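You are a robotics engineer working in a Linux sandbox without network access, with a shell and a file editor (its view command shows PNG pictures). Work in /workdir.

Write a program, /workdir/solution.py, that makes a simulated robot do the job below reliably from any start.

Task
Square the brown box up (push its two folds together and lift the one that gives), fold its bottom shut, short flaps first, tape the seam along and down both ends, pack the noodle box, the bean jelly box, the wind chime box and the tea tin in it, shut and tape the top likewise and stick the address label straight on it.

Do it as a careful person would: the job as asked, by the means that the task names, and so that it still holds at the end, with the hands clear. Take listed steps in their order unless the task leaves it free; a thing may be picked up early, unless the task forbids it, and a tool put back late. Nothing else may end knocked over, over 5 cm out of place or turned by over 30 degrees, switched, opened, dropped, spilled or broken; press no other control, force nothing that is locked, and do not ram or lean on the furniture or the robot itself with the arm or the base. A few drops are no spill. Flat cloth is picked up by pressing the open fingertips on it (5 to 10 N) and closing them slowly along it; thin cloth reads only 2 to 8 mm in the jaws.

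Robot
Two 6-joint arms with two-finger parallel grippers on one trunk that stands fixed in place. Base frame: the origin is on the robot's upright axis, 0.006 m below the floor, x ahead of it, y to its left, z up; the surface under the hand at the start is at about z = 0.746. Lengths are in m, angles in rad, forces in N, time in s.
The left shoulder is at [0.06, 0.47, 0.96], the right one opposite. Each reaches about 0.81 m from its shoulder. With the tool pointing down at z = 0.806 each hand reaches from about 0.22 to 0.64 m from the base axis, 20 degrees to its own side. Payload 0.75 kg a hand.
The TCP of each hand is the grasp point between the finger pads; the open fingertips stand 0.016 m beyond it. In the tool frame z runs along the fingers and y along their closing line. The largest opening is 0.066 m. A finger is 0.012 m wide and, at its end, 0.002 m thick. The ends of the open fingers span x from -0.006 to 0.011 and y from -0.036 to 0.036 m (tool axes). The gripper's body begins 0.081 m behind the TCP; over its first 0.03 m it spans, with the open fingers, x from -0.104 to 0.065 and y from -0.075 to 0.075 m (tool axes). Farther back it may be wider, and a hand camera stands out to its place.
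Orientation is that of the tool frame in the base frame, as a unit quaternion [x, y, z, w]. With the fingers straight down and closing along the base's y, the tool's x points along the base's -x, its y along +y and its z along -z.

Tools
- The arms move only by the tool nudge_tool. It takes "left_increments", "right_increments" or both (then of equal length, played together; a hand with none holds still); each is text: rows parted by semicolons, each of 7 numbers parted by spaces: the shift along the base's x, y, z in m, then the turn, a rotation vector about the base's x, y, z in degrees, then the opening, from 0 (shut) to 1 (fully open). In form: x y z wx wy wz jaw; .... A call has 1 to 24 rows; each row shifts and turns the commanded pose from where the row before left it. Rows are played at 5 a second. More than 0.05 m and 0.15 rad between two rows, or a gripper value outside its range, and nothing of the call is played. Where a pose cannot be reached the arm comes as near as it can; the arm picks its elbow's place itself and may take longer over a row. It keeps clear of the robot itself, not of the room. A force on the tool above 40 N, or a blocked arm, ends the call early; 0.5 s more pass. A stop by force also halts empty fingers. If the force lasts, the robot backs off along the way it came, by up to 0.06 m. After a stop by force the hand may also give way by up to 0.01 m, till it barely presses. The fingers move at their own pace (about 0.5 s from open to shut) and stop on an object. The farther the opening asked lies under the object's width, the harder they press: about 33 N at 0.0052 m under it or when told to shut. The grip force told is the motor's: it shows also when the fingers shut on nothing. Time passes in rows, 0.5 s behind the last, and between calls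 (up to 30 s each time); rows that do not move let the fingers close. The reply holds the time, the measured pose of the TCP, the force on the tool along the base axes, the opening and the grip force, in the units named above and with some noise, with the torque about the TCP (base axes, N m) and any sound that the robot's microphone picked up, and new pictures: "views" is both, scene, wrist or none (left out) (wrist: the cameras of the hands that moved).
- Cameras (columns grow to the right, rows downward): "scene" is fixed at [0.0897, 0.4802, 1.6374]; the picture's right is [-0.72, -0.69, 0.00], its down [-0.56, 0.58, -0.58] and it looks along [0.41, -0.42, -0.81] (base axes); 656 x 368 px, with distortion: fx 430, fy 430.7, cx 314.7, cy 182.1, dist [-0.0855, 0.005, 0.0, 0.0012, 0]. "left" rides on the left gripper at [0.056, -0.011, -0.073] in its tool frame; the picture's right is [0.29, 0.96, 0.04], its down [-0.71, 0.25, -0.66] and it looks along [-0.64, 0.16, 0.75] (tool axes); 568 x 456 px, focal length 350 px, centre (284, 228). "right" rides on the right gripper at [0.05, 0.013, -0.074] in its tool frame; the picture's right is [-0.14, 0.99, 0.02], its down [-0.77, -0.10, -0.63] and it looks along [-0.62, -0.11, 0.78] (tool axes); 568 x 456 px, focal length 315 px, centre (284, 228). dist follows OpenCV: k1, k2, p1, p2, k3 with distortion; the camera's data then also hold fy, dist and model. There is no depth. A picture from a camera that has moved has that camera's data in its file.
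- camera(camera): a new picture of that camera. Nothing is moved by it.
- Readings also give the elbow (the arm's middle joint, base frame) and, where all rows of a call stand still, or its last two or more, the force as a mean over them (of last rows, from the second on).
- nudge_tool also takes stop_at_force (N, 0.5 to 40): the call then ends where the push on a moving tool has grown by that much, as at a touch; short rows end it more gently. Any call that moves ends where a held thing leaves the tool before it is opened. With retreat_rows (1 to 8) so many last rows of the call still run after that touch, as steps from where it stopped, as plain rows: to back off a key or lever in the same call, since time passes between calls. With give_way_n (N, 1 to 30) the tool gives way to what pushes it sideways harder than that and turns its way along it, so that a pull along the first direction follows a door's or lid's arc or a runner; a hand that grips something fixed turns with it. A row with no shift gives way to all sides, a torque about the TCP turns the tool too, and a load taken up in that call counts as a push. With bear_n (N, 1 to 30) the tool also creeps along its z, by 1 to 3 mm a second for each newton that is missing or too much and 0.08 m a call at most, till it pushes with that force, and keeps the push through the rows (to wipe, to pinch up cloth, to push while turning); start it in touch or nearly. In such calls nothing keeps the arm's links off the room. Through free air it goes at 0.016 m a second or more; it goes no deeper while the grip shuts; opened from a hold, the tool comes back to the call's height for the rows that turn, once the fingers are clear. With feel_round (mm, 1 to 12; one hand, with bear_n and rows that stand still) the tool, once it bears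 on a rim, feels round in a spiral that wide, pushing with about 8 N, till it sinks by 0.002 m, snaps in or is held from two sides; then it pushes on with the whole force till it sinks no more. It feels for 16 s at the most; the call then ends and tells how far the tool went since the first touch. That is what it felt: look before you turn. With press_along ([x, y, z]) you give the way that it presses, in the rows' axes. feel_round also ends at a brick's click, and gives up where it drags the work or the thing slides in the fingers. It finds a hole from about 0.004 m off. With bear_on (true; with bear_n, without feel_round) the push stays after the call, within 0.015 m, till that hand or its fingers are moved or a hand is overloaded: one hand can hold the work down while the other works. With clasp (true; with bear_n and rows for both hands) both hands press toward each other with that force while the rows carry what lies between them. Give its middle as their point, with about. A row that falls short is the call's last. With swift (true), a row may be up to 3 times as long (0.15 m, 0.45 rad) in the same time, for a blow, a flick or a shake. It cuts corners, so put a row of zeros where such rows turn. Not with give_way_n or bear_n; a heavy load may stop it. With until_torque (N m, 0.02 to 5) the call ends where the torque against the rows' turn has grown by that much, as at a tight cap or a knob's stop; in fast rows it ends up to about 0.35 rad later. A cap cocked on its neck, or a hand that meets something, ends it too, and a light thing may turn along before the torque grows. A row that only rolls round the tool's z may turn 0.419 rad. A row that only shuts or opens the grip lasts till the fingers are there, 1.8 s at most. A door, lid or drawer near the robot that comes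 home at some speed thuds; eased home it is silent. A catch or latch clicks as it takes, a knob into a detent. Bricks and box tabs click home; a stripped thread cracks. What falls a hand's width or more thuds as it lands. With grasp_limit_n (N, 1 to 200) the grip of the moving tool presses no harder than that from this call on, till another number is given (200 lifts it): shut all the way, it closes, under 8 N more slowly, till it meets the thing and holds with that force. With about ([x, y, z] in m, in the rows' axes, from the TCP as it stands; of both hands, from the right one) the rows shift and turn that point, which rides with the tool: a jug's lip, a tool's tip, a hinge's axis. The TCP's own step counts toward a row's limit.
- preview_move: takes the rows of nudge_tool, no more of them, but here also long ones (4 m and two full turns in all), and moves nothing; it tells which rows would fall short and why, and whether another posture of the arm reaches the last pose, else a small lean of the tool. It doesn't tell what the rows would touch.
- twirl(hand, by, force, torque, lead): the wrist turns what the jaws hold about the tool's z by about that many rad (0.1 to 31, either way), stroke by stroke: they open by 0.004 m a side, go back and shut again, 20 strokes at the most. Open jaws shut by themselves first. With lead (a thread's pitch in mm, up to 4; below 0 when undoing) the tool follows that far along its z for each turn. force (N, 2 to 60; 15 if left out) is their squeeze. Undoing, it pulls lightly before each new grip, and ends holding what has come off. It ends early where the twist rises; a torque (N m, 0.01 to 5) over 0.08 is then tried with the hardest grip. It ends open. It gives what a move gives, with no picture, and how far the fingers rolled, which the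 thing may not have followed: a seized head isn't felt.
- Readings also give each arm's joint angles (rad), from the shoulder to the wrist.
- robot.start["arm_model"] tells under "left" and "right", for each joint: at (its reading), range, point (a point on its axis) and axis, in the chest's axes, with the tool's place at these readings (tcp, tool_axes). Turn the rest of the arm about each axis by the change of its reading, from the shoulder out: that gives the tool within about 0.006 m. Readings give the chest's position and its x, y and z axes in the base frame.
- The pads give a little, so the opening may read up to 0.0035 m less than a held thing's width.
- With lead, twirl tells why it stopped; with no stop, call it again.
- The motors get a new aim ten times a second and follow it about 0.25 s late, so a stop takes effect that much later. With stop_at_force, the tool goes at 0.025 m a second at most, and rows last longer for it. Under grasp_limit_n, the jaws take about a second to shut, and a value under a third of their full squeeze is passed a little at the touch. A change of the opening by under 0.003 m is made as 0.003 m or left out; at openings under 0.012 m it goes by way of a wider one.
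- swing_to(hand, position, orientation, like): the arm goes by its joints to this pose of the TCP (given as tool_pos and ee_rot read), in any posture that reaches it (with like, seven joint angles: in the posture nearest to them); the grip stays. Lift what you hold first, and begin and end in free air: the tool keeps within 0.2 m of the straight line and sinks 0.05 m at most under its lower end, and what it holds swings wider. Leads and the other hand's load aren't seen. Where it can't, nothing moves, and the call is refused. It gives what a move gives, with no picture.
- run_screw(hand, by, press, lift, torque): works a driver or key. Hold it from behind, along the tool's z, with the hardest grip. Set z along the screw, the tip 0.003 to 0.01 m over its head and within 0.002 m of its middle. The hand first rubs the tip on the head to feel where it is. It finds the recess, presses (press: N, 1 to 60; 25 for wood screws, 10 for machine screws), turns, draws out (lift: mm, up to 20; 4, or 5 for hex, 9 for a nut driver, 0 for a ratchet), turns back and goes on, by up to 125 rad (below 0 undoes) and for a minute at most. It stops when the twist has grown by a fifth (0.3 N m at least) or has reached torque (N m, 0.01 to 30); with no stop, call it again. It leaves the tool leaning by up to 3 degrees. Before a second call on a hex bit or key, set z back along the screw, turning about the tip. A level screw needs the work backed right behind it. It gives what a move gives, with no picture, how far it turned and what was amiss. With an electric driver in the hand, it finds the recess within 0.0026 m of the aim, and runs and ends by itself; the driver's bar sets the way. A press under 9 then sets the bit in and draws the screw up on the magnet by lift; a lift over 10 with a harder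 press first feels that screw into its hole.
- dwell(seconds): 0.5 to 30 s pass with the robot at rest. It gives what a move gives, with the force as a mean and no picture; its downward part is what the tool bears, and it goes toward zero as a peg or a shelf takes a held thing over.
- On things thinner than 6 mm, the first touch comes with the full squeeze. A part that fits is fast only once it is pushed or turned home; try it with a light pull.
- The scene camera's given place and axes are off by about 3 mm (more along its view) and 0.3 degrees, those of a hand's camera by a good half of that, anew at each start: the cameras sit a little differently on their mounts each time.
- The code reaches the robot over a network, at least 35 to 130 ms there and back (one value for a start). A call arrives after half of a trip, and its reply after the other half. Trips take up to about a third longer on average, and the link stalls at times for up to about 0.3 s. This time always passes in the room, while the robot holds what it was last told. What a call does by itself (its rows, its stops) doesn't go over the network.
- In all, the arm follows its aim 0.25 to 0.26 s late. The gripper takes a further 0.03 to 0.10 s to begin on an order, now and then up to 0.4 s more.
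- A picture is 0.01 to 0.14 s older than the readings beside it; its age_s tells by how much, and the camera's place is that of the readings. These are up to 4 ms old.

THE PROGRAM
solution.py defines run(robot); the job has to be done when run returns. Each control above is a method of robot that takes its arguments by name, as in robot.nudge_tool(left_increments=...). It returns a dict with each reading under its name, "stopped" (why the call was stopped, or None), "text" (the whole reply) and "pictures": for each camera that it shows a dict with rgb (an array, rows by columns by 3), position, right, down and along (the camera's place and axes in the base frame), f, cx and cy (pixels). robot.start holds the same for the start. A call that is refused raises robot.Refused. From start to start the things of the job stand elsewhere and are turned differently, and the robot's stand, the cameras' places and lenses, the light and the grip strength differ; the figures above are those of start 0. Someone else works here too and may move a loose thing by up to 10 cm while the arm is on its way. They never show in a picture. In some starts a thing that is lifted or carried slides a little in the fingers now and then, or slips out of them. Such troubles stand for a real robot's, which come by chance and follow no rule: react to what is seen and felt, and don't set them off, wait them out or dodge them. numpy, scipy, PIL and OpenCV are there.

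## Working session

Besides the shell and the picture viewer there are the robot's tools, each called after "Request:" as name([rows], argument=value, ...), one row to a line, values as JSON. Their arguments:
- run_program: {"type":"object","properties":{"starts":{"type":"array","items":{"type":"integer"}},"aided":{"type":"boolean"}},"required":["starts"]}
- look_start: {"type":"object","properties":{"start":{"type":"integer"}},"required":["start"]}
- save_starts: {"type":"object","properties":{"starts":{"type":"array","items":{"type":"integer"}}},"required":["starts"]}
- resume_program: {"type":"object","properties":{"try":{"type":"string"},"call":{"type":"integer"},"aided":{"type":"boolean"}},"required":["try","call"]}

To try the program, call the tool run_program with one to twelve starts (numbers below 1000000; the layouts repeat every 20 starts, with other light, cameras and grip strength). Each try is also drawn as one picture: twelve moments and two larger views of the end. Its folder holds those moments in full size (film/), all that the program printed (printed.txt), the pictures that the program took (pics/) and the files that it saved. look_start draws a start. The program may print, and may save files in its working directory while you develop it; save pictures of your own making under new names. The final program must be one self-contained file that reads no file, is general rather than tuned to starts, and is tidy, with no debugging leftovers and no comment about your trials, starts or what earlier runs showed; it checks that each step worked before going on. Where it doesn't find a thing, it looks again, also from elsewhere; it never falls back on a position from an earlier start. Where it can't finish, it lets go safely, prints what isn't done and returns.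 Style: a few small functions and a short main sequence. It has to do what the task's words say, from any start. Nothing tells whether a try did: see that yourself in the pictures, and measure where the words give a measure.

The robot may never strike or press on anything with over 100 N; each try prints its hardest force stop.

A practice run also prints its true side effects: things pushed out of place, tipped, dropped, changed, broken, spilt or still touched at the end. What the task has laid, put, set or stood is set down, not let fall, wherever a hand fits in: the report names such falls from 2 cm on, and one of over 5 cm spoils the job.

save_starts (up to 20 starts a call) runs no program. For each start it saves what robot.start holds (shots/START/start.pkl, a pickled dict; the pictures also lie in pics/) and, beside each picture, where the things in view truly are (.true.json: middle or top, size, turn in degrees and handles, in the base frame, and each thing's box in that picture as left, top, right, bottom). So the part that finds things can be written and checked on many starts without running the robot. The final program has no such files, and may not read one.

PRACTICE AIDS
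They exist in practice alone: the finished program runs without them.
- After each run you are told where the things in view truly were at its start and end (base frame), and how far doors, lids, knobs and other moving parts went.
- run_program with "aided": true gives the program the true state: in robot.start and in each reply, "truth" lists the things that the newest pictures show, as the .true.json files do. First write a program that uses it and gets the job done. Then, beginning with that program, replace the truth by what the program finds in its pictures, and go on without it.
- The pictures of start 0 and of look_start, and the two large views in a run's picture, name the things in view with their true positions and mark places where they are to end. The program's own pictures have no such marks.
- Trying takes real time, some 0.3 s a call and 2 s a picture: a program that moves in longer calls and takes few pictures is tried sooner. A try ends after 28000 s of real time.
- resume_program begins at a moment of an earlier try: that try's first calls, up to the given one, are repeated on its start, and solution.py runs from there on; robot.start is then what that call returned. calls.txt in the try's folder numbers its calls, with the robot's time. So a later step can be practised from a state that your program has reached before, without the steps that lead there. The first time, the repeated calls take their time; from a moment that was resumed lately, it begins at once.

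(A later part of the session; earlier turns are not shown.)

```bash
cd /workdir && cat src/c_view.py src/d_things.py
```

```text
# ---------------------------------------------------------------- pictures

MAP_CELL = 0.004
MAP = np.stack(np.meshgrid(np.arange(0.1, 0.9, MAP_CELL), np.arange(-0.75, 0.75, MAP_CELL), [0]), -1)[:, :, 0]


def camera_pose(picture):
    axes = np.column_stack([picture["right"], picture["down"], picture["along"]])
    return pose(picture["position"], Rotation.from_matrix(axes).as_matrix())


def ramp(values, zero, one):
    return np.clip((values - zero) / (one - zero), 0, 1)


def sample(image, pixels):
    """The image's values at a grid of pixels, NaN outside it."""
    grid = np.clip(pixels, -9, 9999).astype(np.float32)
    return cv2.remap(np.float32(image), grid[..., 0], grid[..., 1], cv2.INTER_LINEAR, borderValue=(np.nan,) * 3)


class View:
    """A picture with its camera and with the arms' readings at that moment."""

    def __init__(self, picture, arms, arm=None):
        self.raw = np.asarray(picture["rgb"])
        self.f = vec(picture["f"], picture.get("fy", picture["f"]))
        self.c = vec(picture["cx"], picture["cy"]) - 0.5
        self.dist = np.array(picture.get("dist", np.zeros(5)), float)
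        self.told, self.arm = camera_pose(picture), arm
        self.states = {other: (other.reading, other.width, other.cargo) for other in arms}
        self.white = np.ones(3)
        self.correct(BASE)

    def correct(self, scene_error):
        """Put the camera where it truly is."""
        if self.arm:
            reading = self.states[self.arm][0]
            self.T = self.arm.fk(reading + self.arm.offset) @ inv(self.arm.fk(reading)) @ self.told @ self.arm.mount_error
        else:
            self.T = self.told @ scene_error

    def project(self, points):
        v = (points - self.T[:3, 3]) @ self.T[:3, :3]
        depth = np.maximum(v[..., 2], 1e-3)
        x, y = v[..., 0] / depth, v[..., 1] / depth
        k1, k2, p1, p2, k3 = self.dist
        r2 = np.minimum(x * x + y * y, 2.0)
        gain = 1 + r2 * (k1 + r2 * (k2 + r2 * k3))
        return np.stack([x * gain + 2 * p1 * x * y + p2 * (r2 + 2 * x * x),
                         y * gain + p1 * (r2 + 2 * y * y) + 2 * p2 * x * y], -1) * self.f + self.c

    def cover(self, bodies):
        """The pixels that convex bodies, each given by its corners, take up."""
        mask = np.zeros(self.raw.shape[:2], np.uint8)
        for corners in bodies:
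            if apply(inv(self.T), corners)[:, 2].min() > -0.02:
                hull = cv2.convexHull(np.int32(np.clip(self.project(corners), -3e4, 3e4) * 8))
                cv2.fillConvexPoly(mask, hull, 1, shift=3)
        return mask

    def hidden(self, blocks=(), cargo=True):
        """The pixels that show the robot or one of the blocks."""
        bodies = [block.corners for block in blocks]
        for arm, (reading, width, held) in self.states.items():
            q = reading + arm.offset
            parts = finger_parts(width) + PALM * (arm is not self.arm) + [block.corners for block in held] * cargo
            bodies += [apply(arm.fk(q), part) for part in parts]
            bodies += [limb.corners for limb in arm.limbs(q) if arm is not self.arm]
        return cv2.dilate(self.cover(bodies), np.ones((7, 7) if self.arm else (3, 3))) > 0

    def table_grey(self, height):
        """Colours of the grey pixels in the middle of the table, each scaled to a mean of 1."""
        grid = MAP[70:290:2, 50:140:2] + height * Z
        colours = sample(np.where(self.hidden()[..., None], np.nan, self.raw), self.project(grid)).reshape(-1, 3)
        high, low = colours.max(1), colours.min(1)
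        colours = colours[(high < 248) & (low > 55) & (high < 1.45 * low)]
        return colours / colours.mean(1, keepdims=True)

    @cached_property
    def rgb(self):
        return np.float32(np.minimum(self.raw / self.white, 255 / self.white.max()))

    @cached_property
    def tint(self):
        """Hue (0 red, 60 yellow, 120 green, 240 blue) and strength of each pixel's colour."""
        r, g, b = cv2.split(np.log(cv2.GaussianBlur(self.rgb, (0, 0), 0.7) + 12))
        return cv2.cartToPolar(r - (g + b) / 2, (g - b) * 0.866, angleInDegrees=True)[::-1]

    @cached_property
    def lightness(self):
        """Each pixel's brightness against that of the picture's light parts."""
        grey = self.rgb.max(2)
        return grey / np.percentile(grey, 88)


def tinted(hue, spread, weakest, strongest=9.0):
    """A colour: a function that tells for each pixel of a view how like it is, from 0 to 1."""
    def likeness(view):
        hues, strength = view.tint
        return (ramp(np.abs(wrap(hues - hue)), spread + 8, spread) * ramp(strength, 0.55 * weakest, weakest)
                * ramp(strength, 1.25 * strongest, strongest))
    return likeness


def dark(view):
    return ramp(view.lightness, 0.72, 0.58) * ramp(view.tint[1], 0.42, 0.3)


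def not_dark(view):
    return 1 - dark(view)


def white(view):
    return ramp(view.lightness, 0.72, 0.86) * ramp(view.tint[1], 0.2, 0.12)


def printed(view):
    """Dark strokes on a light ground."""
    ground = cv2.morphologyEx(view.lightness, cv2.MORPH_CLOSE, np.ones((17, 17)))
    ink = ramp(view.lightness / ground, 0.8, 0.55) * ramp(ground, 0.7, 0.85) * ramp(view.tint[1], 0.25, 0.15)
    return ramp(cv2.blur(ink, (7, 7)), 0, 0.4)


def either(*colours):
    return lambda view: np.max([colour(view) for colour in colours], axis=0)


def both(*colours):
    return lambda view: np.min([colour(view) for colour in colours], axis=0)


def filled(colour):
    """The colour's patches together with what is printed on them."""
    def likeness(view):
        patches = cv2.morphologyEx(np.uint8(colour(view) > 0.5), cv2.MORPH_CLOSE, np.ones((3, 3)))
        result = np.zeros(patches.shape, np.float32)
        for contour in cv2.findContours(patches, cv2.RETR_EXTERNAL, cv2.CHAIN_APPROX_SIMPLE)[0]:
            hull, (x, y, w, h) = cv2.convexHull(contour), cv2.boundingRect(contour)
            if patches[y:y + h, x:x + w].sum() > 0.22 * cv2.contourArea(hull):
                cv2.fillConvexPoly(result, hull, 1)
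        return result
    return likeness


def from_above(views, colour, hidden, height):
    """How much of the colour each view shows in each cell of the map, taken at that height; NaN where it is not seen."""
    return np.array([sample(np.where(mask, np.nan, colour(view)), view.project(MAP + height * Z))
                     for view, mask in zip(views, hidden)])


def search(views, marks, hidden, yaws, allowed=1):
    """The few places (x, y and yaw) where a thing is most likely to lie.

    The marks are (block, colour) pairs of the thing at the origin. Each should show its colour, and its surroundings not.
    """
    maps = []
    for block, colour in marks:
        seen = from_above(views, colour, hidden, block.T[2, 3])
        maps.append(np.float32((np.nansum(seen, 0) + 0.05) / (np.isfinite(seen).sum(0) + 0.3)) ** 2)
    peaks = []
    for yaw in yaws:
        score = allowed
        for (block, _), likeness in zip(marks, maps):
            outline = apply(turn(Z, yaw), block.corners)[:, :2] / MAP_CELL
            half = int(np.abs(outline).max()) + 8
            inside = np.zeros((2 * half + 1,) * 2, np.float32)
            cv2.fillConvexPoly(inside, cv2.convexHull(np.int32((outline + half) * 8)), 1, shift=3)
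            around = cv2.dilate(inside, np.ones((15, 15))) - cv2.dilate(inside, np.ones((7, 7)))
            contrast = cv2.filter2D(likeness, -1, inside / inside.sum() - 1.7 * around / around.sum())
            score = score * (np.maximum(contrast, 0) + 0.02)
        cell = np.unravel_index(score.argmax(), score.shape)
        peaks.append(vec(score[cell], *MAP[cell][:2], yaw))
    places = []
    for peak in sorted(peaks, key=lambda peak: -peak[0]):
        if all(np.abs((peak[1:] - place) / (0.03, 0.03, 14)).max() > 1 for place in places):
            places.append(peak[1:])
    return places[:5]


def outline_points(view, bodies, hidden, merged):
    """Points on the visible outline of convex bodies, as weights on their corners, and the outward directions there."""
    pixels = view.project(np.vstack(bodies))
    count = len(pixels)
    weights, normals, first = [np.zeros((0, count))], [np.zeros((0, 2))], 0
    for corners in bodies:
        hull = first + cv2.convexHull(np.float32(pixels[first:first + len(corners)]), returnPoints=False)[:, 0]
        first += len(corners)
        for i, j in zip(hull, np.roll(hull, -1)):
            edge = pixels[j] - pixels[i]
            if 1.5 < norm(edge) < 3000:
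                t = np.linspace(0, 1, 2 * int(norm(edge) / 7) + 3)[1::2]
                weights.append(np.zeros((len(t), count)))
                weights[-1][:, i], weights[-1][:, j] = 1 - t, t
                normals.append(np.tile(unit((edge[1], -edge[0])), (len(t), 1)))
    weights, normals = np.vstack(weights), np.vstack(normals)
    if len(weights):
        at = view.project(weights @ np.vstack(bodies))[None]
        keep = (sample(hidden, at)[0] == 0) & (sample(view.cover(bodies * merged), at + 2.5 * normals)[0] < 0.3)
        weights, normals = weights[keep], normals[keep]
    return weights, normals


def find_edges(view, likeness, pixels, normals, reach, merged):
    """How far out along each normal the colour ends; NaN where it is not seen to end."""
    steps = np.arange(-reach - 5.0, reach + 6.0)
    lines = pixels[:, None] + normals[:, None] * steps[:, None]
    beside = normals[:, None, ::-1] * (1.5, -1.5)
    like = sample(likeness, lines)
    rgb = np.mean([sample(view.rgb, lines + k * beside) for k in (-1, 0, 1)], axis=0)
    middle = np.arange(5, len(steps) - 5)
    inside, outside = (np.max([like[:, middle + side * k] for k in ks], axis=0) for side, ks in ((-1, (2, 3)), (1, (3,))))
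    slope = np.nan_to_num(np.linalg.norm(np.gradient(rgb, axis=1), axis=2))
    sharp = np.sqrt(slope[:, middle] / (slope[:, middle] + 12))
    score = np.nan_to_num(inside - merged * outside) * sharp * (1 - 0.15 * np.abs(steps[middle]) / reach)
    score *= (slope[:, middle] >= slope[:, middle - 1]) & (slope[:, middle] >= slope[:, middle + 1])
    rows, best = np.arange(len(pixels)), middle[score.argmax(1)]
    before, peak, after = (slope[rows, best + k] for k in (-1, 0, 1))
    fraction = np.clip((before - after) / (2 * (before + after - 2 * peak) - 1e-6), -0.5, 0.5)
    return np.where(score.max(1) > 0.22, steps[best] + fraction, np.nan)


Fit = namedtuple("Fit", "values seen agreed share")


def fit(views, blocks_of, guess, doubt, colour, hidden, reaches=(16, 10, 5, 3, 2), merged=True):
    """Adjust the values until the outline of blocks_of(values) lies on the colour's edges in the views.

    doubt tells how far off each guess may be. Unless they are merged, each block has an outline of its own.
    The result also tells how many outline points each view shows, how many of them agree, and their share in all.
    """
    likeness = [np.where(mask, np.nan, colour(view)) for view, mask in zip(views, hidden)]

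    def bodies_at(change):
        return [block.corners for block in blocks_of(guess + change * doubt)]

    def misses(change):
        corners = np.vstack(bodies_at(change))
        return [np.sum((view.project(weights @ corners) - edge) * normals, axis=1) for view, weights, normals, edge in marks]

    def residuals(change):
        miss = np.nan_to_num(np.concatenate(misses(change))) / scale
        return np.r_[np.sign(miss) * np.sqrt(np.log1p(miss ** 2)) * 0.5, change]

    change = np.zeros(len(guess))
    for reach in reaches:
        bodies, marks, scale = bodies_at(change), [], max(reach / 4, 0.7)
        for view, like, mask in zip(views, likeness, hidden):
            weights, normals = outline_points(view, bodies, mask, merged)
            edge = view.project(weights @ np.vstack(bodies))
            if len(edge):
                edge += normals * find_edges(view, like, edge, normals, reach if view.arm else reach // 3 + 2, merged)[:, None]
            marks.append((view, weights, normals, edge))
        change = least_squares(residuals, change, max_nfev=6, ftol=1e-3).x
    seen, agreed = np.transpose([(len(miss), np.sum(np.abs(miss) < 2)) for miss in misses(change)])
    return Fit(guess + change * doubt, seen, agreed, agreed.sum() / (seen.sum() + 10))


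# ---------------------------------------------------------------- the things of the job

BROWN = tinted(36, 13, 0.26, 0.62)
CARD, FLAP = 0.004, 0.0813
SHORT, LONG = [0, 2], [1, 3]  # the walls, counted round the box from the one on its +x side
HALF = (0.115, 0.08, 0.115, 0.08)  # from the box's middle to the inside of each wall
HINGE = (0.0465, 0.0505, 0.0465, 0.0505)  # from the middle of each wall to its flaps


class Carton:
    """The brown box. Its x runs along the seams and its z toward the end that is being worked on."""

    def __init__(self, T, corner=2.0, upper=(0, 0, 0, 0), lower=(0, 0, 0, 0)):
        self.T, self.corner = T, corner  # the corner angle is 90 when the box is square
        self.upper, self.lower = vec(*upper), vec(*lower)  # how far each flap is folded inward

    def wall(self, k):
        """The frame in the middle of a wall's inner face, with x outward."""
        if k in SHORT:
            return self.T @ turn(Z, 90 * k) @ level(HALF[k], 0, 0, self.corner - 90)
        return self.T @ turn(Z, 90 * k) @ shift(HALF[k] * sin(self.corner), -HALF[k] * cos(self.corner), 0)

    def walls(self):
        return [span(self.wall(k), (0, -HALF[k - 1], -HINGE[k]), (CARD, HALF[k - 1], HINGE[k])) for k in range(4)]

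    def rim(self, k, end=1):
        return self.wall(k) @ shift(0, 0, end * HINGE[k])

    def hinge(self, k, end=1):
        """The frame in the middle of a flap's crease, with the flap along its z and x out of its outer face."""
        return self.rim(k, end) @ turn(Y, -self.upper[k] if end > 0 else self.lower[k])

    def flaps(self, end):
        return [span(self.hinge(k, end), (0, 0.0027 - HALF[k - 1], 0), (CARD, HALF[k - 1] - 0.0027, end * FLAP))
                for k in range(4)]

    def blocks(self):
        return self.walls() + self.flaps(1) + self.flaps(-1)

    def holds(self, thing):
        return self.lower.min() > 45 and np.all(np.abs((inv(self.T) @ thing.T)[:2, 3]) < HALF[:2])

    def at(self, T):
        return Carton(T, self.corner, self.upper, self.lower)

    def resting(self, height):
        """The same box, raised or lowered so that it rests on that height."""
        return self.at(shift(0, 0, height - min(block.corners[:, 2].min() for block in self.blocks())) @ self.T)


def lying_carton(x, y, table, yaw, corner):
    return Carton(level(x, y, table + CARD + HALF[1] * sin(corner), yaw) @ turn(X, 90), corner)


BLUE, WINE = tinted(217, 12, 0.3), tinted(-1, 16, 0.27, 0.62)
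CREAM = both(tinted(48, 16, 0.11, 0.3), lambda view: ramp(view.lightness, 0.4, 0.55))
GREEN, GOLD, MINT = tinted(103, 20, 0.2), tinted(52, 12, 0.25), tinted(145, 18, 0.15)
RED, ORANGE = tinted(2, 13, 0.62), tinted(35, 11, 0.75)


class Kind:
    """A loose thing. Its frame is on the table; the fingers close along its y."""

    size, yaws = vec(), range(0, 180, 5)
    spins, pitches = (0, 180), (0, 10, -10, 20, -20, 15, 25, 30, -30, 38, 45, 52, 60)  # how the hand may be turned and leant on it
    force, weight, merged = 12, 1.0, True

    def __init__(self, name, colour, **traits):
        self.__dict__.update(name=name, colour=colour, **traits)

    def bulk(self, size):
        """The room that it takes up."""
        return [Block(shift(0, 0, size[2] / 2), size, CUBE if len(self.yaws) > 1 else DRUM)]

    def body(self, size):
        """The parts whose outline, in its colour, tells exactly where it is."""
        return self.bulk(size)

    @cached_property
    def marks(self):
        """The parts, with their colours, that tell it from other things."""
        return [(self.bulk(self.size)[0], filled(self.colour))]

    def hold(self, size):
        """Where the fingertips take it."""
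        return vec(0, 0, size[2] - 0.018)

    def openings(self, size):
        return [min(size[1] + play, OPEN) for play in (0.015, 0.009)]


class Thing(namedtuple("Thing", "kind T size")):
    def blocks(self):
        return [block.moved(self.T) for block in self.kind.bulk(self.size)]

    def body(self):
        return [block.moved(self.T) for block in self.kind.body(self.size)]

    def moved(self, T):
        return self._replace(T=T @ self.T)

    def lying(self):
        return self._replace(T=level(*self.T[:3, 3], yaw_of(self.T)))


def patch(width, height, shape=CUBE):
    return Block(shift(0, 0, height), vec(width, width, 0), shape)


NOODLES = Kind("noodle box", BLUE, size=vec(0.17, 0.05, 0.032))
JELLY = Kind("bean jelly box", WINE, size=vec(0.125, 0.044, 0.03))
CHIME = Kind("wind chime box", either(CREAM, white), size=vec(0.055, 0.055, 0.054), spins=(0, 90, 180, 270),
             yaws=range(0, 90, 5), marks=[(patch(0.054, 0.02), filled(CREAM)), (patch(0.024, 0.054), printed)], merged=False,
             body=lambda size: [Block(shift(0, 0, size[2] / 2), size), Block(shift(0, 0, size[2]), size * (1, 1, 0))])
TIN = Kind("tea tin", either(GREEN, GOLD), size=vec(0.05, 0.05, 0.07), spins=range(0, 360, 30), yaws=(0,),
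           marks=[(patch(0.05, 0.015, DRUM), filled(GREEN)), (patch(0.05, 0.066, DRUM), filled(GOLD))])
GOODS = (NOODLES, JELLY, CHIME, TIN)

HANDLE = span(BASE, (-0.1524, -0.0267, 0.0153), (-0.0236, -0.0073, 0.0427))
ROLL = span(BASE, (-0.017, -0.045, 0.005), (0.091, 0.063, 0.054), DRUM)
HUB = span(BASE, (-0.001, -0.029, 0.054), (0.075, 0.047, 0.055), DRUM)
ROLLER = span(BASE, (0.1295, -0.0625, 0.003), (0.1535, -0.0385, 0.055), DRUM)
NOSE = span(BASE, (0.06, -0.055, 0.0), (0.14, -0.015, 0.055))
GUN = Kind("tape gun", either(RED, ORANGE), yaws=range(0, 360, 6), spins=(180, 175, 185, 170, 190), force=200, weight=4.7,
           marks=[(HUB, RED), (HANDLE, RED)], body=lambda size: [ROLL, HANDLE], openings=lambda size: [0.04],
           bulk=lambda size: [ROLL, ROLLER, NOSE, HANDLE], hold=lambda size: vec(-0.033, -0.017, 0.021))

SHEET = span(BASE, (-0.038, -0.057, 0.075), (0.038, 0.057, 0.0755))
HEADER = span(BASE, (-0.038, 0.037, 0.075), (0.038, 0.057, 0.075))
FEEDER = span(BASE, (-0.06, -0.033, 0), (0.06, 0.085, 0.075))
LABEL = Kind("address label", either(white, MINT), yaws=range(0, 360, 6), body=lambda size: [SHEET],
             marks=[(SHEET, either(white, MINT)), (HEADER, MINT), (FEEDER, filled(dark))], bulk=lambda size: [SHEET, FEEDER])
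```

```bash
cd /workdir && cat src/e_bench.py src/f_hands.py
```

```text
# ---------------------------------------------------------------- looking

CEILING = 0.085  # nothing loose stands higher on the table; the hands travel above it
DEPTH = 0.47  # of the part of the table that is worked on
SPOTS = {"left": [(0.43, 0.0), (0.35, 0.3), (0.58, 0.3), (0.42, 0.48)], "right": [(0.43, -0.06), (0.33, -0.33), (0.52, -0.42)]}


def slight(change):
    return pose(change[:3], rot(change[3:]))


class Bench(Motion):
    """The robot with what it knows of the table and of the things on it."""

    def __init__(self, robot):
        super().__init__(robot)
        self.table = shift(0.3, 0, 0.746)  # a pose on its front edge, with x inward
        self.clutter = np.zeros((1, 3))  # places where the table was not seen to be bare
        self.box, self.things = None, {}
        self.scene_camera = Block(camera_pose(robot.start["pictures"]["scene"]), vec(0.12, 0.06, 0.06))
        self.scene_error, self.greys = BASE, {}

    def room(self):
        """The robot's platform, the scene camera, the back of the table and the wall on its left."""
        return [span(BASE, (-0.4, -0.6, 0), (0.178, 0.6, 0.83)), self.scene_camera,
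                span(self.table, (DEPTH + 0.02, -1, 0), (1, 1, 0.3)), span(self.table, (-1, 0.61, 0), (1, 1, 1))]

    def top(self, height=0.0):
        return span(self.table, (0, -1, -0.3), (1, 1, height))

    def loose(self, but=None):
        return [block for kind, thing in self.things.items() if kind is not but for block in thing.blocks()]

    def carton(self):
        return self.box.blocks() if self.box else []

    def headroom(self, T):
        """How far a hand at T has to rise to be above all that is around it, with what it holds."""
        near = [block for block in self.carton() if block.gaps(T[None, :3, 3]) < 0.15]
        return max(max(block.corners[:, 2].max() for block in near + [self.top(CEILING)]) + 0.07 - T[2, 3], 0.04)

    def reach(self, arm, plan):
        """Bring the hand to the first pose of a plan."""
        if plan.cost > 2:
            raise Trouble(f"the {arm.name} hand has no room or no reach")
        arm.opening = arm.opening if arm.cargo else plan.opening
        self.travel(arm, plan.q, self.room() + self.carton() + [self.top(CEILING)])

    def snap(self, arm=None):
        """A picture by a hand's camera or by the scene camera."""
        name = arm.name if arm else "scene"
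        self.wait(0.5)
        view = View(self.robot.camera(camera=name)["pictures"][name], self.arms, arm)
        view.correct(self.scene_error)
        self.greys[name] = (self.greys.get(name, [np.ones((1, 3))]) + [view.table_grey(self.table[2, 3])])[:10]
        view.white = np.median(np.vstack(self.greys[name]), axis=0)
        return view

    def look(self, arm, target, side=0, elevation=55, distance=0.33, roll=0):
        """A picture of a point, taken about so far round from the arm's own direction and so steeply."""
        def way_of(opening, aside, steeper, farther):
            bearing = np.degrees(np.arctan2(*(target - arm.shoulder)[1::-1])) + (side + aside) * arm.sign
            gaze = (turn(Z, bearing) @ turn(Y, elevation + steeper))[:3, 0]
            eye = pointing(target - (distance + farther) * gaze, gaze, np.cross(Z, gaze)) @ turn(Z, roll * arm.sign)
            return [eye @ inv(pointing(arm.camera[:3, 3], (0.005, 0, 0.03) - arm.camera[:3, 3], Y))]

        other = self.other(arm)
        blocks = self.room() + self.carton() + [self.top(CEILING + 0.02)] + other.blocks(other.q)
        self.reach(arm, arm.choose(way_of, blocks, opening=[OPEN], aside=(0, 15, -15, 30, -30), steeper=(0, -8, 8, -16, 20, 32),
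                                   farther=(0, 0.04, 0.08)))
        return self.snap(arm)

    def scan(self):
        """Pictures of the whole table."""
        views = []
        for arm in self.free_arms():
            views += [self.look(arm, vec(*spot, self.table[2, 3]), 0, 62, 0.43) for spot in SPOTS[arm.name]]
            self.park(arm)
        return views + [self.snap()]

    def park(self, arm):
        self.reach(arm, Plan(0, PARKED, None, OPEN, None))

    def calibrate(self, views):
        """Find the flat box, and learn from pictures of it how far off the joints' readings and the cameras are."""
        flat = span(shift(0, 0, self.table[2, 3]), (-0.195, -0.13, 0), (0.195, 0.13, 0.01))
        x, y, yaw = search(views, [(flat, BROWN)], [view.hidden() for view in views], range(-180, 0, 4))[0]
        close = []
        for arm in self.arms:
            for side, elevation, roll in ((45, 55, -30), (0, 45, -90), (0, 52, 0), (-45, 55, 30), (0, 45, 90)):
                close.append(self.look(arm, vec(x, y, flat.T[2, 3]), side, elevation, 0.36, roll))
            self.park(arm)
        close.append(self.snap())

        def blocks_of(values):
            self.scene_error = slight(values[4:10])
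            for arm, errors in zip(self.arms, values[10:].reshape(2, 12)):
                arm.offset, arm.mount_error = errors[:6], slight(errors[6:])
            for view in close:
                view.correct(self.scene_error)
            return lying_carton(*values[:4], 2).blocks()

        per_arm = [0.025, 0.004, 0.004, 0.05, 0.03, 0.04, 0.0015, 0.0015, 0.0025, 0.003, 0.003, 0.003]
        doubt = vec(0.02, 0.02, 0.012, 5, 0.003, 0.003, 0.005, 0.005, 0.005, 0.005, *per_arm * 2)
        result = fit(close, blocks_of, vec(x, y, self.table[2, 3], yaw, *[0] * 30), doubt, BROWN,
                     [view.hidden() for view in close], (70, 40, 20, 8, 4, 2))
        blocks_of(result.values)
        for view in views:
            view.correct(self.scene_error)
        self.box, self.table = lying_carton(*result.values[:4], 2), shift(self.table[0, 3], 0, result.values[2])
        return result

    def find_edge(self, views):
        """Find the table's front edge, before which the floor shows dark."""
        seen = from_above(views, dark, [view.hidden() for view in views], self.table[2, 3])
        darkness = np.nansum(seen - 0.5, 0) / (np.isfinite(seen).sum(0) + 0.5) * (np.abs(MAP[..., 1]) < 0.42)
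        yaws, depths = np.arange(-15, 16), np.arange(0, 0.5, MAP_CELL)
        before = np.cumsum([np.histogram(MAP @ turn(Z, yaw)[:3, 0], depths, weights=darkness)[0] for yaw in yaws], axis=1)
        i, j = np.unravel_index(before.argmax(), before.shape)
        self.table = turn(Z, yaws[i]) @ shift(depths[j + 1], 0, self.table[2, 3])

    def locate(self, kind, views, near=None):
        """The likeliest place of a thing in the views, and the share of its outline that agrees with it."""
        inward = apply(inv(self.table), MAP)[..., 0]
        allowed = (0 < inward) & (inward < DEPTH)
        if near:
            allowed &= np.linalg.norm(MAP[..., :2] - near.T[:2, 3], axis=2) < 0.15
        marks = [(block.moved(shift(0, 0, self.table[2, 3])), colour) for block, colour in kind.marks]
        places = search(views, marks, [view.hidden() for view in views], kind.yaws, allowed)
        return max((self.refine(Thing(kind, level(x, y, self.table[2, 3], yaw), kind.size), views) for x, y, yaw in places),
                   key=lambda found: found[1])

    def refine(self, thing, views, size_doubt=0.05, reaches=(16, 10, 5, 3, 2)):
        def thing_of(values):
            return Thing(kind, level(*values[:2], thing.T[2, 3], values[2]), values[3:])

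        kind = thing.kind
        result = fit(views, lambda values: thing_of(values).body(),
                     vec(*thing.T[:2, 3], yaw_of(thing.T), *thing.size), vec(0.015, 0.015, 15, *kind.size * size_doubt),
                     kind.colour, [view.hidden() for view in views], reaches, kind.merged)
        return thing_of(result.values), result.share

    def find(self, kind):
        """Look closely at a thing: where it was, then from other sides, then wherever a scan shows it."""
        for sides in ((-25, 25), (50, 0), (-25, 25), (-50, 0)):
            old = self.things[kind]
            arm = self.nearest_arm(old.T)
            views = [self.look(arm, old.T[:3, 3] + 0.03 * Z, side, 58, 0.3) for side in sides]
            self.things[kind], share = self.locate(kind, views, old)
            if share > 0.62:
                return self.things[kind]
            self.things[kind] = self.locate(kind, self.scan())[0] if sides[0] > 0 else old
        raise Trouble(f"the {kind.name} is not to be found")

    def free_arms(self):
        return [arm for arm in self.arms if not (arm.busy or arm.cargo)]

    def nearest_arm(self, T):
        return min(self.free_arms(), key=lambda arm: norm(T[:3, 3] - arm.shoulder))

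    def find_box(self, corner=0.1, flaps=0.1):
        """Look at the box, which is about as expected, from both sides. The arguments tell how unsure its angles are."""
        def box_of(values):
            T = shift(*values[:2], 0) @ pose(old.T[:3, 3]) @ turn(Z, values[2]) @ pose(0, old.T[:3, :3])
            return Carton(T, old.corner + values[3], old.upper + values[4:8], old.lower + values[8:]).resting(self.table[2, 3])

        old, views = self.box, []
        for side, elevation in ((0, 45), (25, 35), (-25, 55)):
            views += [self.look(arm, old.T[:3, 3], side, elevation, 0.38) for arm in self.free_arms()] + [self.snap()]
            result = fit(views, lambda values: box_of(values).blocks(), np.zeros(12),
                         vec(0.02, 0.02, 8, corner, *[flaps] * 4, *[3] * 4), either(BROWN, ORANGE),
                         [view.hidden(self.loose()) for view in views], (40, 24, 12, 6, 3, 2))
            if result.share > 0.7:
                self.box = box_of(result.values)
                return self.box
        raise Trouble("the box is not as it should be")

    def survey(self):
        """Find the table and everything on it."""
        for arm in self.arms:
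            self.swing(arm, PARKED)
        for _ in range(3):
            views = self.scan()
            if self.calibrate(views).share > 0.7:
                break
        else:
            raise Trouble("the flat box is not to be found")
        self.find_edge(views)
        for kind in (*GOODS, GUN, LABEL):
            self.things[kind], share = self.locate(kind, views)
            if share < 0.5:
                self.find(kind)
        bare = from_above(views, lambda view: not_dark(view) * (view.tint[1] < 0.12), [view.hidden() for view in views], self.table[2, 3])
        cells = MAP[np.nan_to_num(bare).max(0) < 0.5] + self.table[2, 3] * Z
        self.clutter = cells[np.min([block.gaps(cells) for block in self.loose() + self.carton()], axis=0) > 0.04]


# ---------------------------------------------------------------- taking and putting things

ABOVE = CEILING + 0.03


def raised(T, height):
    return shift(0, 0, height) @ T


def hold_on(thing, spin):
    """The level frame at the place where the fingertips take a thing."""
    return thing.T @ shift(thing.kind.hold(thing.size)) @ turn(Z, spin)


def grasp(hold, pitch, roll=0):
    return tip_at(hold @ turn(X, roll), (0, 0, 0), (sin(pitch), 0, -cos(pitch)), Y)


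def over(arm, T, height):
    """The pose so high over T; near the end of its reach the hand leans back there."""
    tip = pose((T @ TIP)[:3, 3])
    lean = np.interp(norm(apply(raised(T, height), -HAND * Z) - arm.shoulder), (0.51, 0.58), (0, 16))
    return raised(tip @ turn(unit(np.cross(tip[:3, 3] - arm.shoulder, Z)), lean) @ inv(tip) @ T, height)


def take(bench, arm, kind, plan):
    """Check from close by that a thing is still there, and shut the fingers on it."""
    if not bench.other(arm).busy:
        bench.park(bench.other(arm))
    bench.reach(arm, plan)
    thing, (spin, pitch, roll) = bench.things[kind], (plan.choice.get(name, 0) for name in ("spin", "pitch", "roll"))
    bench.go(arm, raised(grasp(hold_on(thing, spin), pitch, roll), 0.045))
    bench.settle(arm)
    seen, share = bench.refine(thing, [bench.snap(arm)], 0.001, (30, 16, 8, 4, 3))
    if share < 0.4 or max(apart(seen.T, thing.T) / (0.012, 0.12)) > 1:
        raise Missed(f"the {kind.name} has moved")
    T = grasp(hold_on(seen, spin), pitch, roll)
    bench.go(arm, raised(T, 0.032), speed=0.05)
    bench.settle(arm)
    bench.go(arm, T, speed=0.04)
    bench.grip([arm], 0, kind.force)
    squarely = spin if kind is TIN else round(spin / 90) * 90
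    arm.carry(seen.moved(inv(grasp(hold_on(seen, squarely), pitch))))
    if abs(arm.width - np.ptp(arm.cargo[-1].corners[:, 1])) > 0.006:
        raise Missed(f"the fingers did not shut well on the {kind.name}")
    bench.things[kind] = seen


def release(bench, arm, T, opening):
    """Let go of what the hand holds, which has come to rest with the tool at T."""
    bench.grip([arm], opening)
    bench.things[arm.held.kind] = arm.held.moved(T).lying()
    arm.carry()


def let_go(bench, arm):
    """Open the hand and lift it clear."""
    arm.carry()
    if arm.lost:
        bench.swing(arm, arm.q)
    bench.grip([arm], min(arm.width + 0.012, OPEN))
    bench.go(arm, raised(arm.aim, bench.headroom(arm.aim)))


def again(bench, attempt, *arguments):
    """Make an attempt at handling a thing, and make it anew where the thing was missed."""
    for last in (False, False, False, True):
        try:
            return attempt(bench, *arguments)
        except Missed:
            if last:
                raise
            let_go(bench, min(bench.arms, key=lambda arm: (arm.busy, not arm.cargo, arm.at[2, 3])))


def way_to_move(bench, thing, moves):
    """The arm and the best plan for moving a thing. Each move is a function from its hold to where that may go."""
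    def way_of(opening, spin, pitch, roll, move):
        here, there = grasp(hold_on(thing, spin), pitch, roll), grasp(move(hold_on(thing, spin)), pitch)
        return [over(arm, here, ABOVE), here, over(arm, there, bench.headroom(there)), raised(there, 0.04), there]

    kind, arm = thing.kind, bench.nearest_arm(thing.T)
    beside = [block for block in bench.loose(kind) if not bench.box.holds(block)]
    return arm, arm.choose(way_of, bench.room() + beside, bench.carton() + bench.loose() + [bench.top()], (2,),
                           opening=kind.openings(thing.size), spin=kind.spins, pitch=kind.pitches, roll=(0, 12, -12), move=moves)


def transfer(bench, kind, arm, plan):
    take(bench, arm, kind, plan)
    bench.go(arm, raised(arm.aim, 0.035), plan.way[0], speed=0.05)
    bench.reach(arm, plan._replace(q=arm.effort(plan.way[2:])[1], cost=0))
    bench.go(arm, plan.way[3], speed=0.07)
    bench.settle(arm)
    bench.go(arm, raised(plan.way[4], -0.003), speed=0.03)
    release(bench, arm, plan.way[4], min(plan.opening, arm.width + 0.012))
    bench.go(arm, plan.way[3], plan.way[2], speed=0.07)


def obstacles(bench, kind):
    """What a thing that is set down on the table has to keep away from."""
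    return bench.loose(kind) + bench.carton() + bench.room() + [span(bench.table, (-1, -1, -1), (-0.01, 1, 1))]


def set_aside(bench, kind, points):
    """Move a thing to the nearest free place that is out of the way of a hand that is to pass through the points."""
    thing, others = bench.find(kind), obstacles(bench, kind)
    own = np.vstack([block.skin for block in thing.blocks()])
    avoided = np.vstack([points[points[:, 2] < own[:, 2].max() + 0.01], bench.clutter])
    steps = [vec(cos(bearing), sin(bearing), 0) * length for bearing in range(0, 360, 15) for length in np.arange(0.02, 0.25, 0.015)]
    steps.sort(key=lambda step: norm(step) - 20 * min(clearance(avoided - step, thing.blocks()) + 0.01,
                                                      clearance(own + step, others), 0.022))
    transfer(bench, kind, *way_to_move(bench, thing, [shift(step).dot for step in steps[:3]]))


def bring_to_hand(bench, kind, reserved):
    """Move a thing that lies awkwardly to where there is room round it and it points to the arm."""
    def drawback(T):
        room = Block(T @ shift(0, 0, 0.085), vec(thing.size[0], 0.1, 0.17))
        gap = min(clearance(room.skin, others, 0.05), clearance(bench.clutter, [room], 0.05) + 0.04)
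        return 0.1 * abs(norm(T[:2, 3] - shoulder) - 0.4) - gap

    thing = bench.find(kind)
    shoulder, others = bench.nearest_arm(thing.T).shoulder[:2], obstacles(bench, kind) + reserved
    places = [level(*shoulder, bench.table[2, 3], -np.sign(shoulder[1]) * bearing) @ level(out, 0, 0, yaw)
              for bearing in range(0, 50, 4) for out in np.arange(0.3, 0.48, 0.025) for yaw in (0, -30, 30)]
    moves = [lambda hold, T=T: T @ shift(thing.kind.hold(thing.size)) for T in sorted(places, key=drawback)[:4]]
    transfer(bench, thing.kind, *way_to_move(bench, thing, moves))


def prepare(bench, hands, stages, **ranges):
    """Bring the hands to the first of some stages; hands[arm](arm, *stage, **choice) is the pose of each at a stage.

    For each hand the choice from the ranges is made that suits all stages best, and things that are in the way even
    so are first set aside. The result is a function that takes the hands on through stages, in step.
    """
    def best(arm, blocks):
        return arm.choose(lambda opening, **choice: [hands[arm](arm, *stage, **choice) for stage in stages],
                          bench.room() + blocks, [bench.top()], **ranges)

    def advance(further, speed=0.07):
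        bench.move({arm: [hands[arm](arm, *stage, **choices[arm]) for stage in further] for arm in hands}, speed)

    for arm in hands:
        if best(arm, bench.loose()).cost > 0.6:
            plan = best(arm, bench.things[LABEL].blocks())
            points = np.vstack([arm.hand_points(T, plan.opening) for T in plan.way])
            for kind, thing in bench.things.items():
                if kind is not LABEL and not bench.box.holds(thing) and clearance(points, thing.blocks()) < 0.006:
                    again(bench, set_aside, kind, points)
    choices = {}
    for arm in hands:
        plan = best(arm, bench.loose())
        bench.reach(arm, plan)
        choices[arm] = {name: value for name, value in plan.choice.items() if name != "opening"}
    return advance
```

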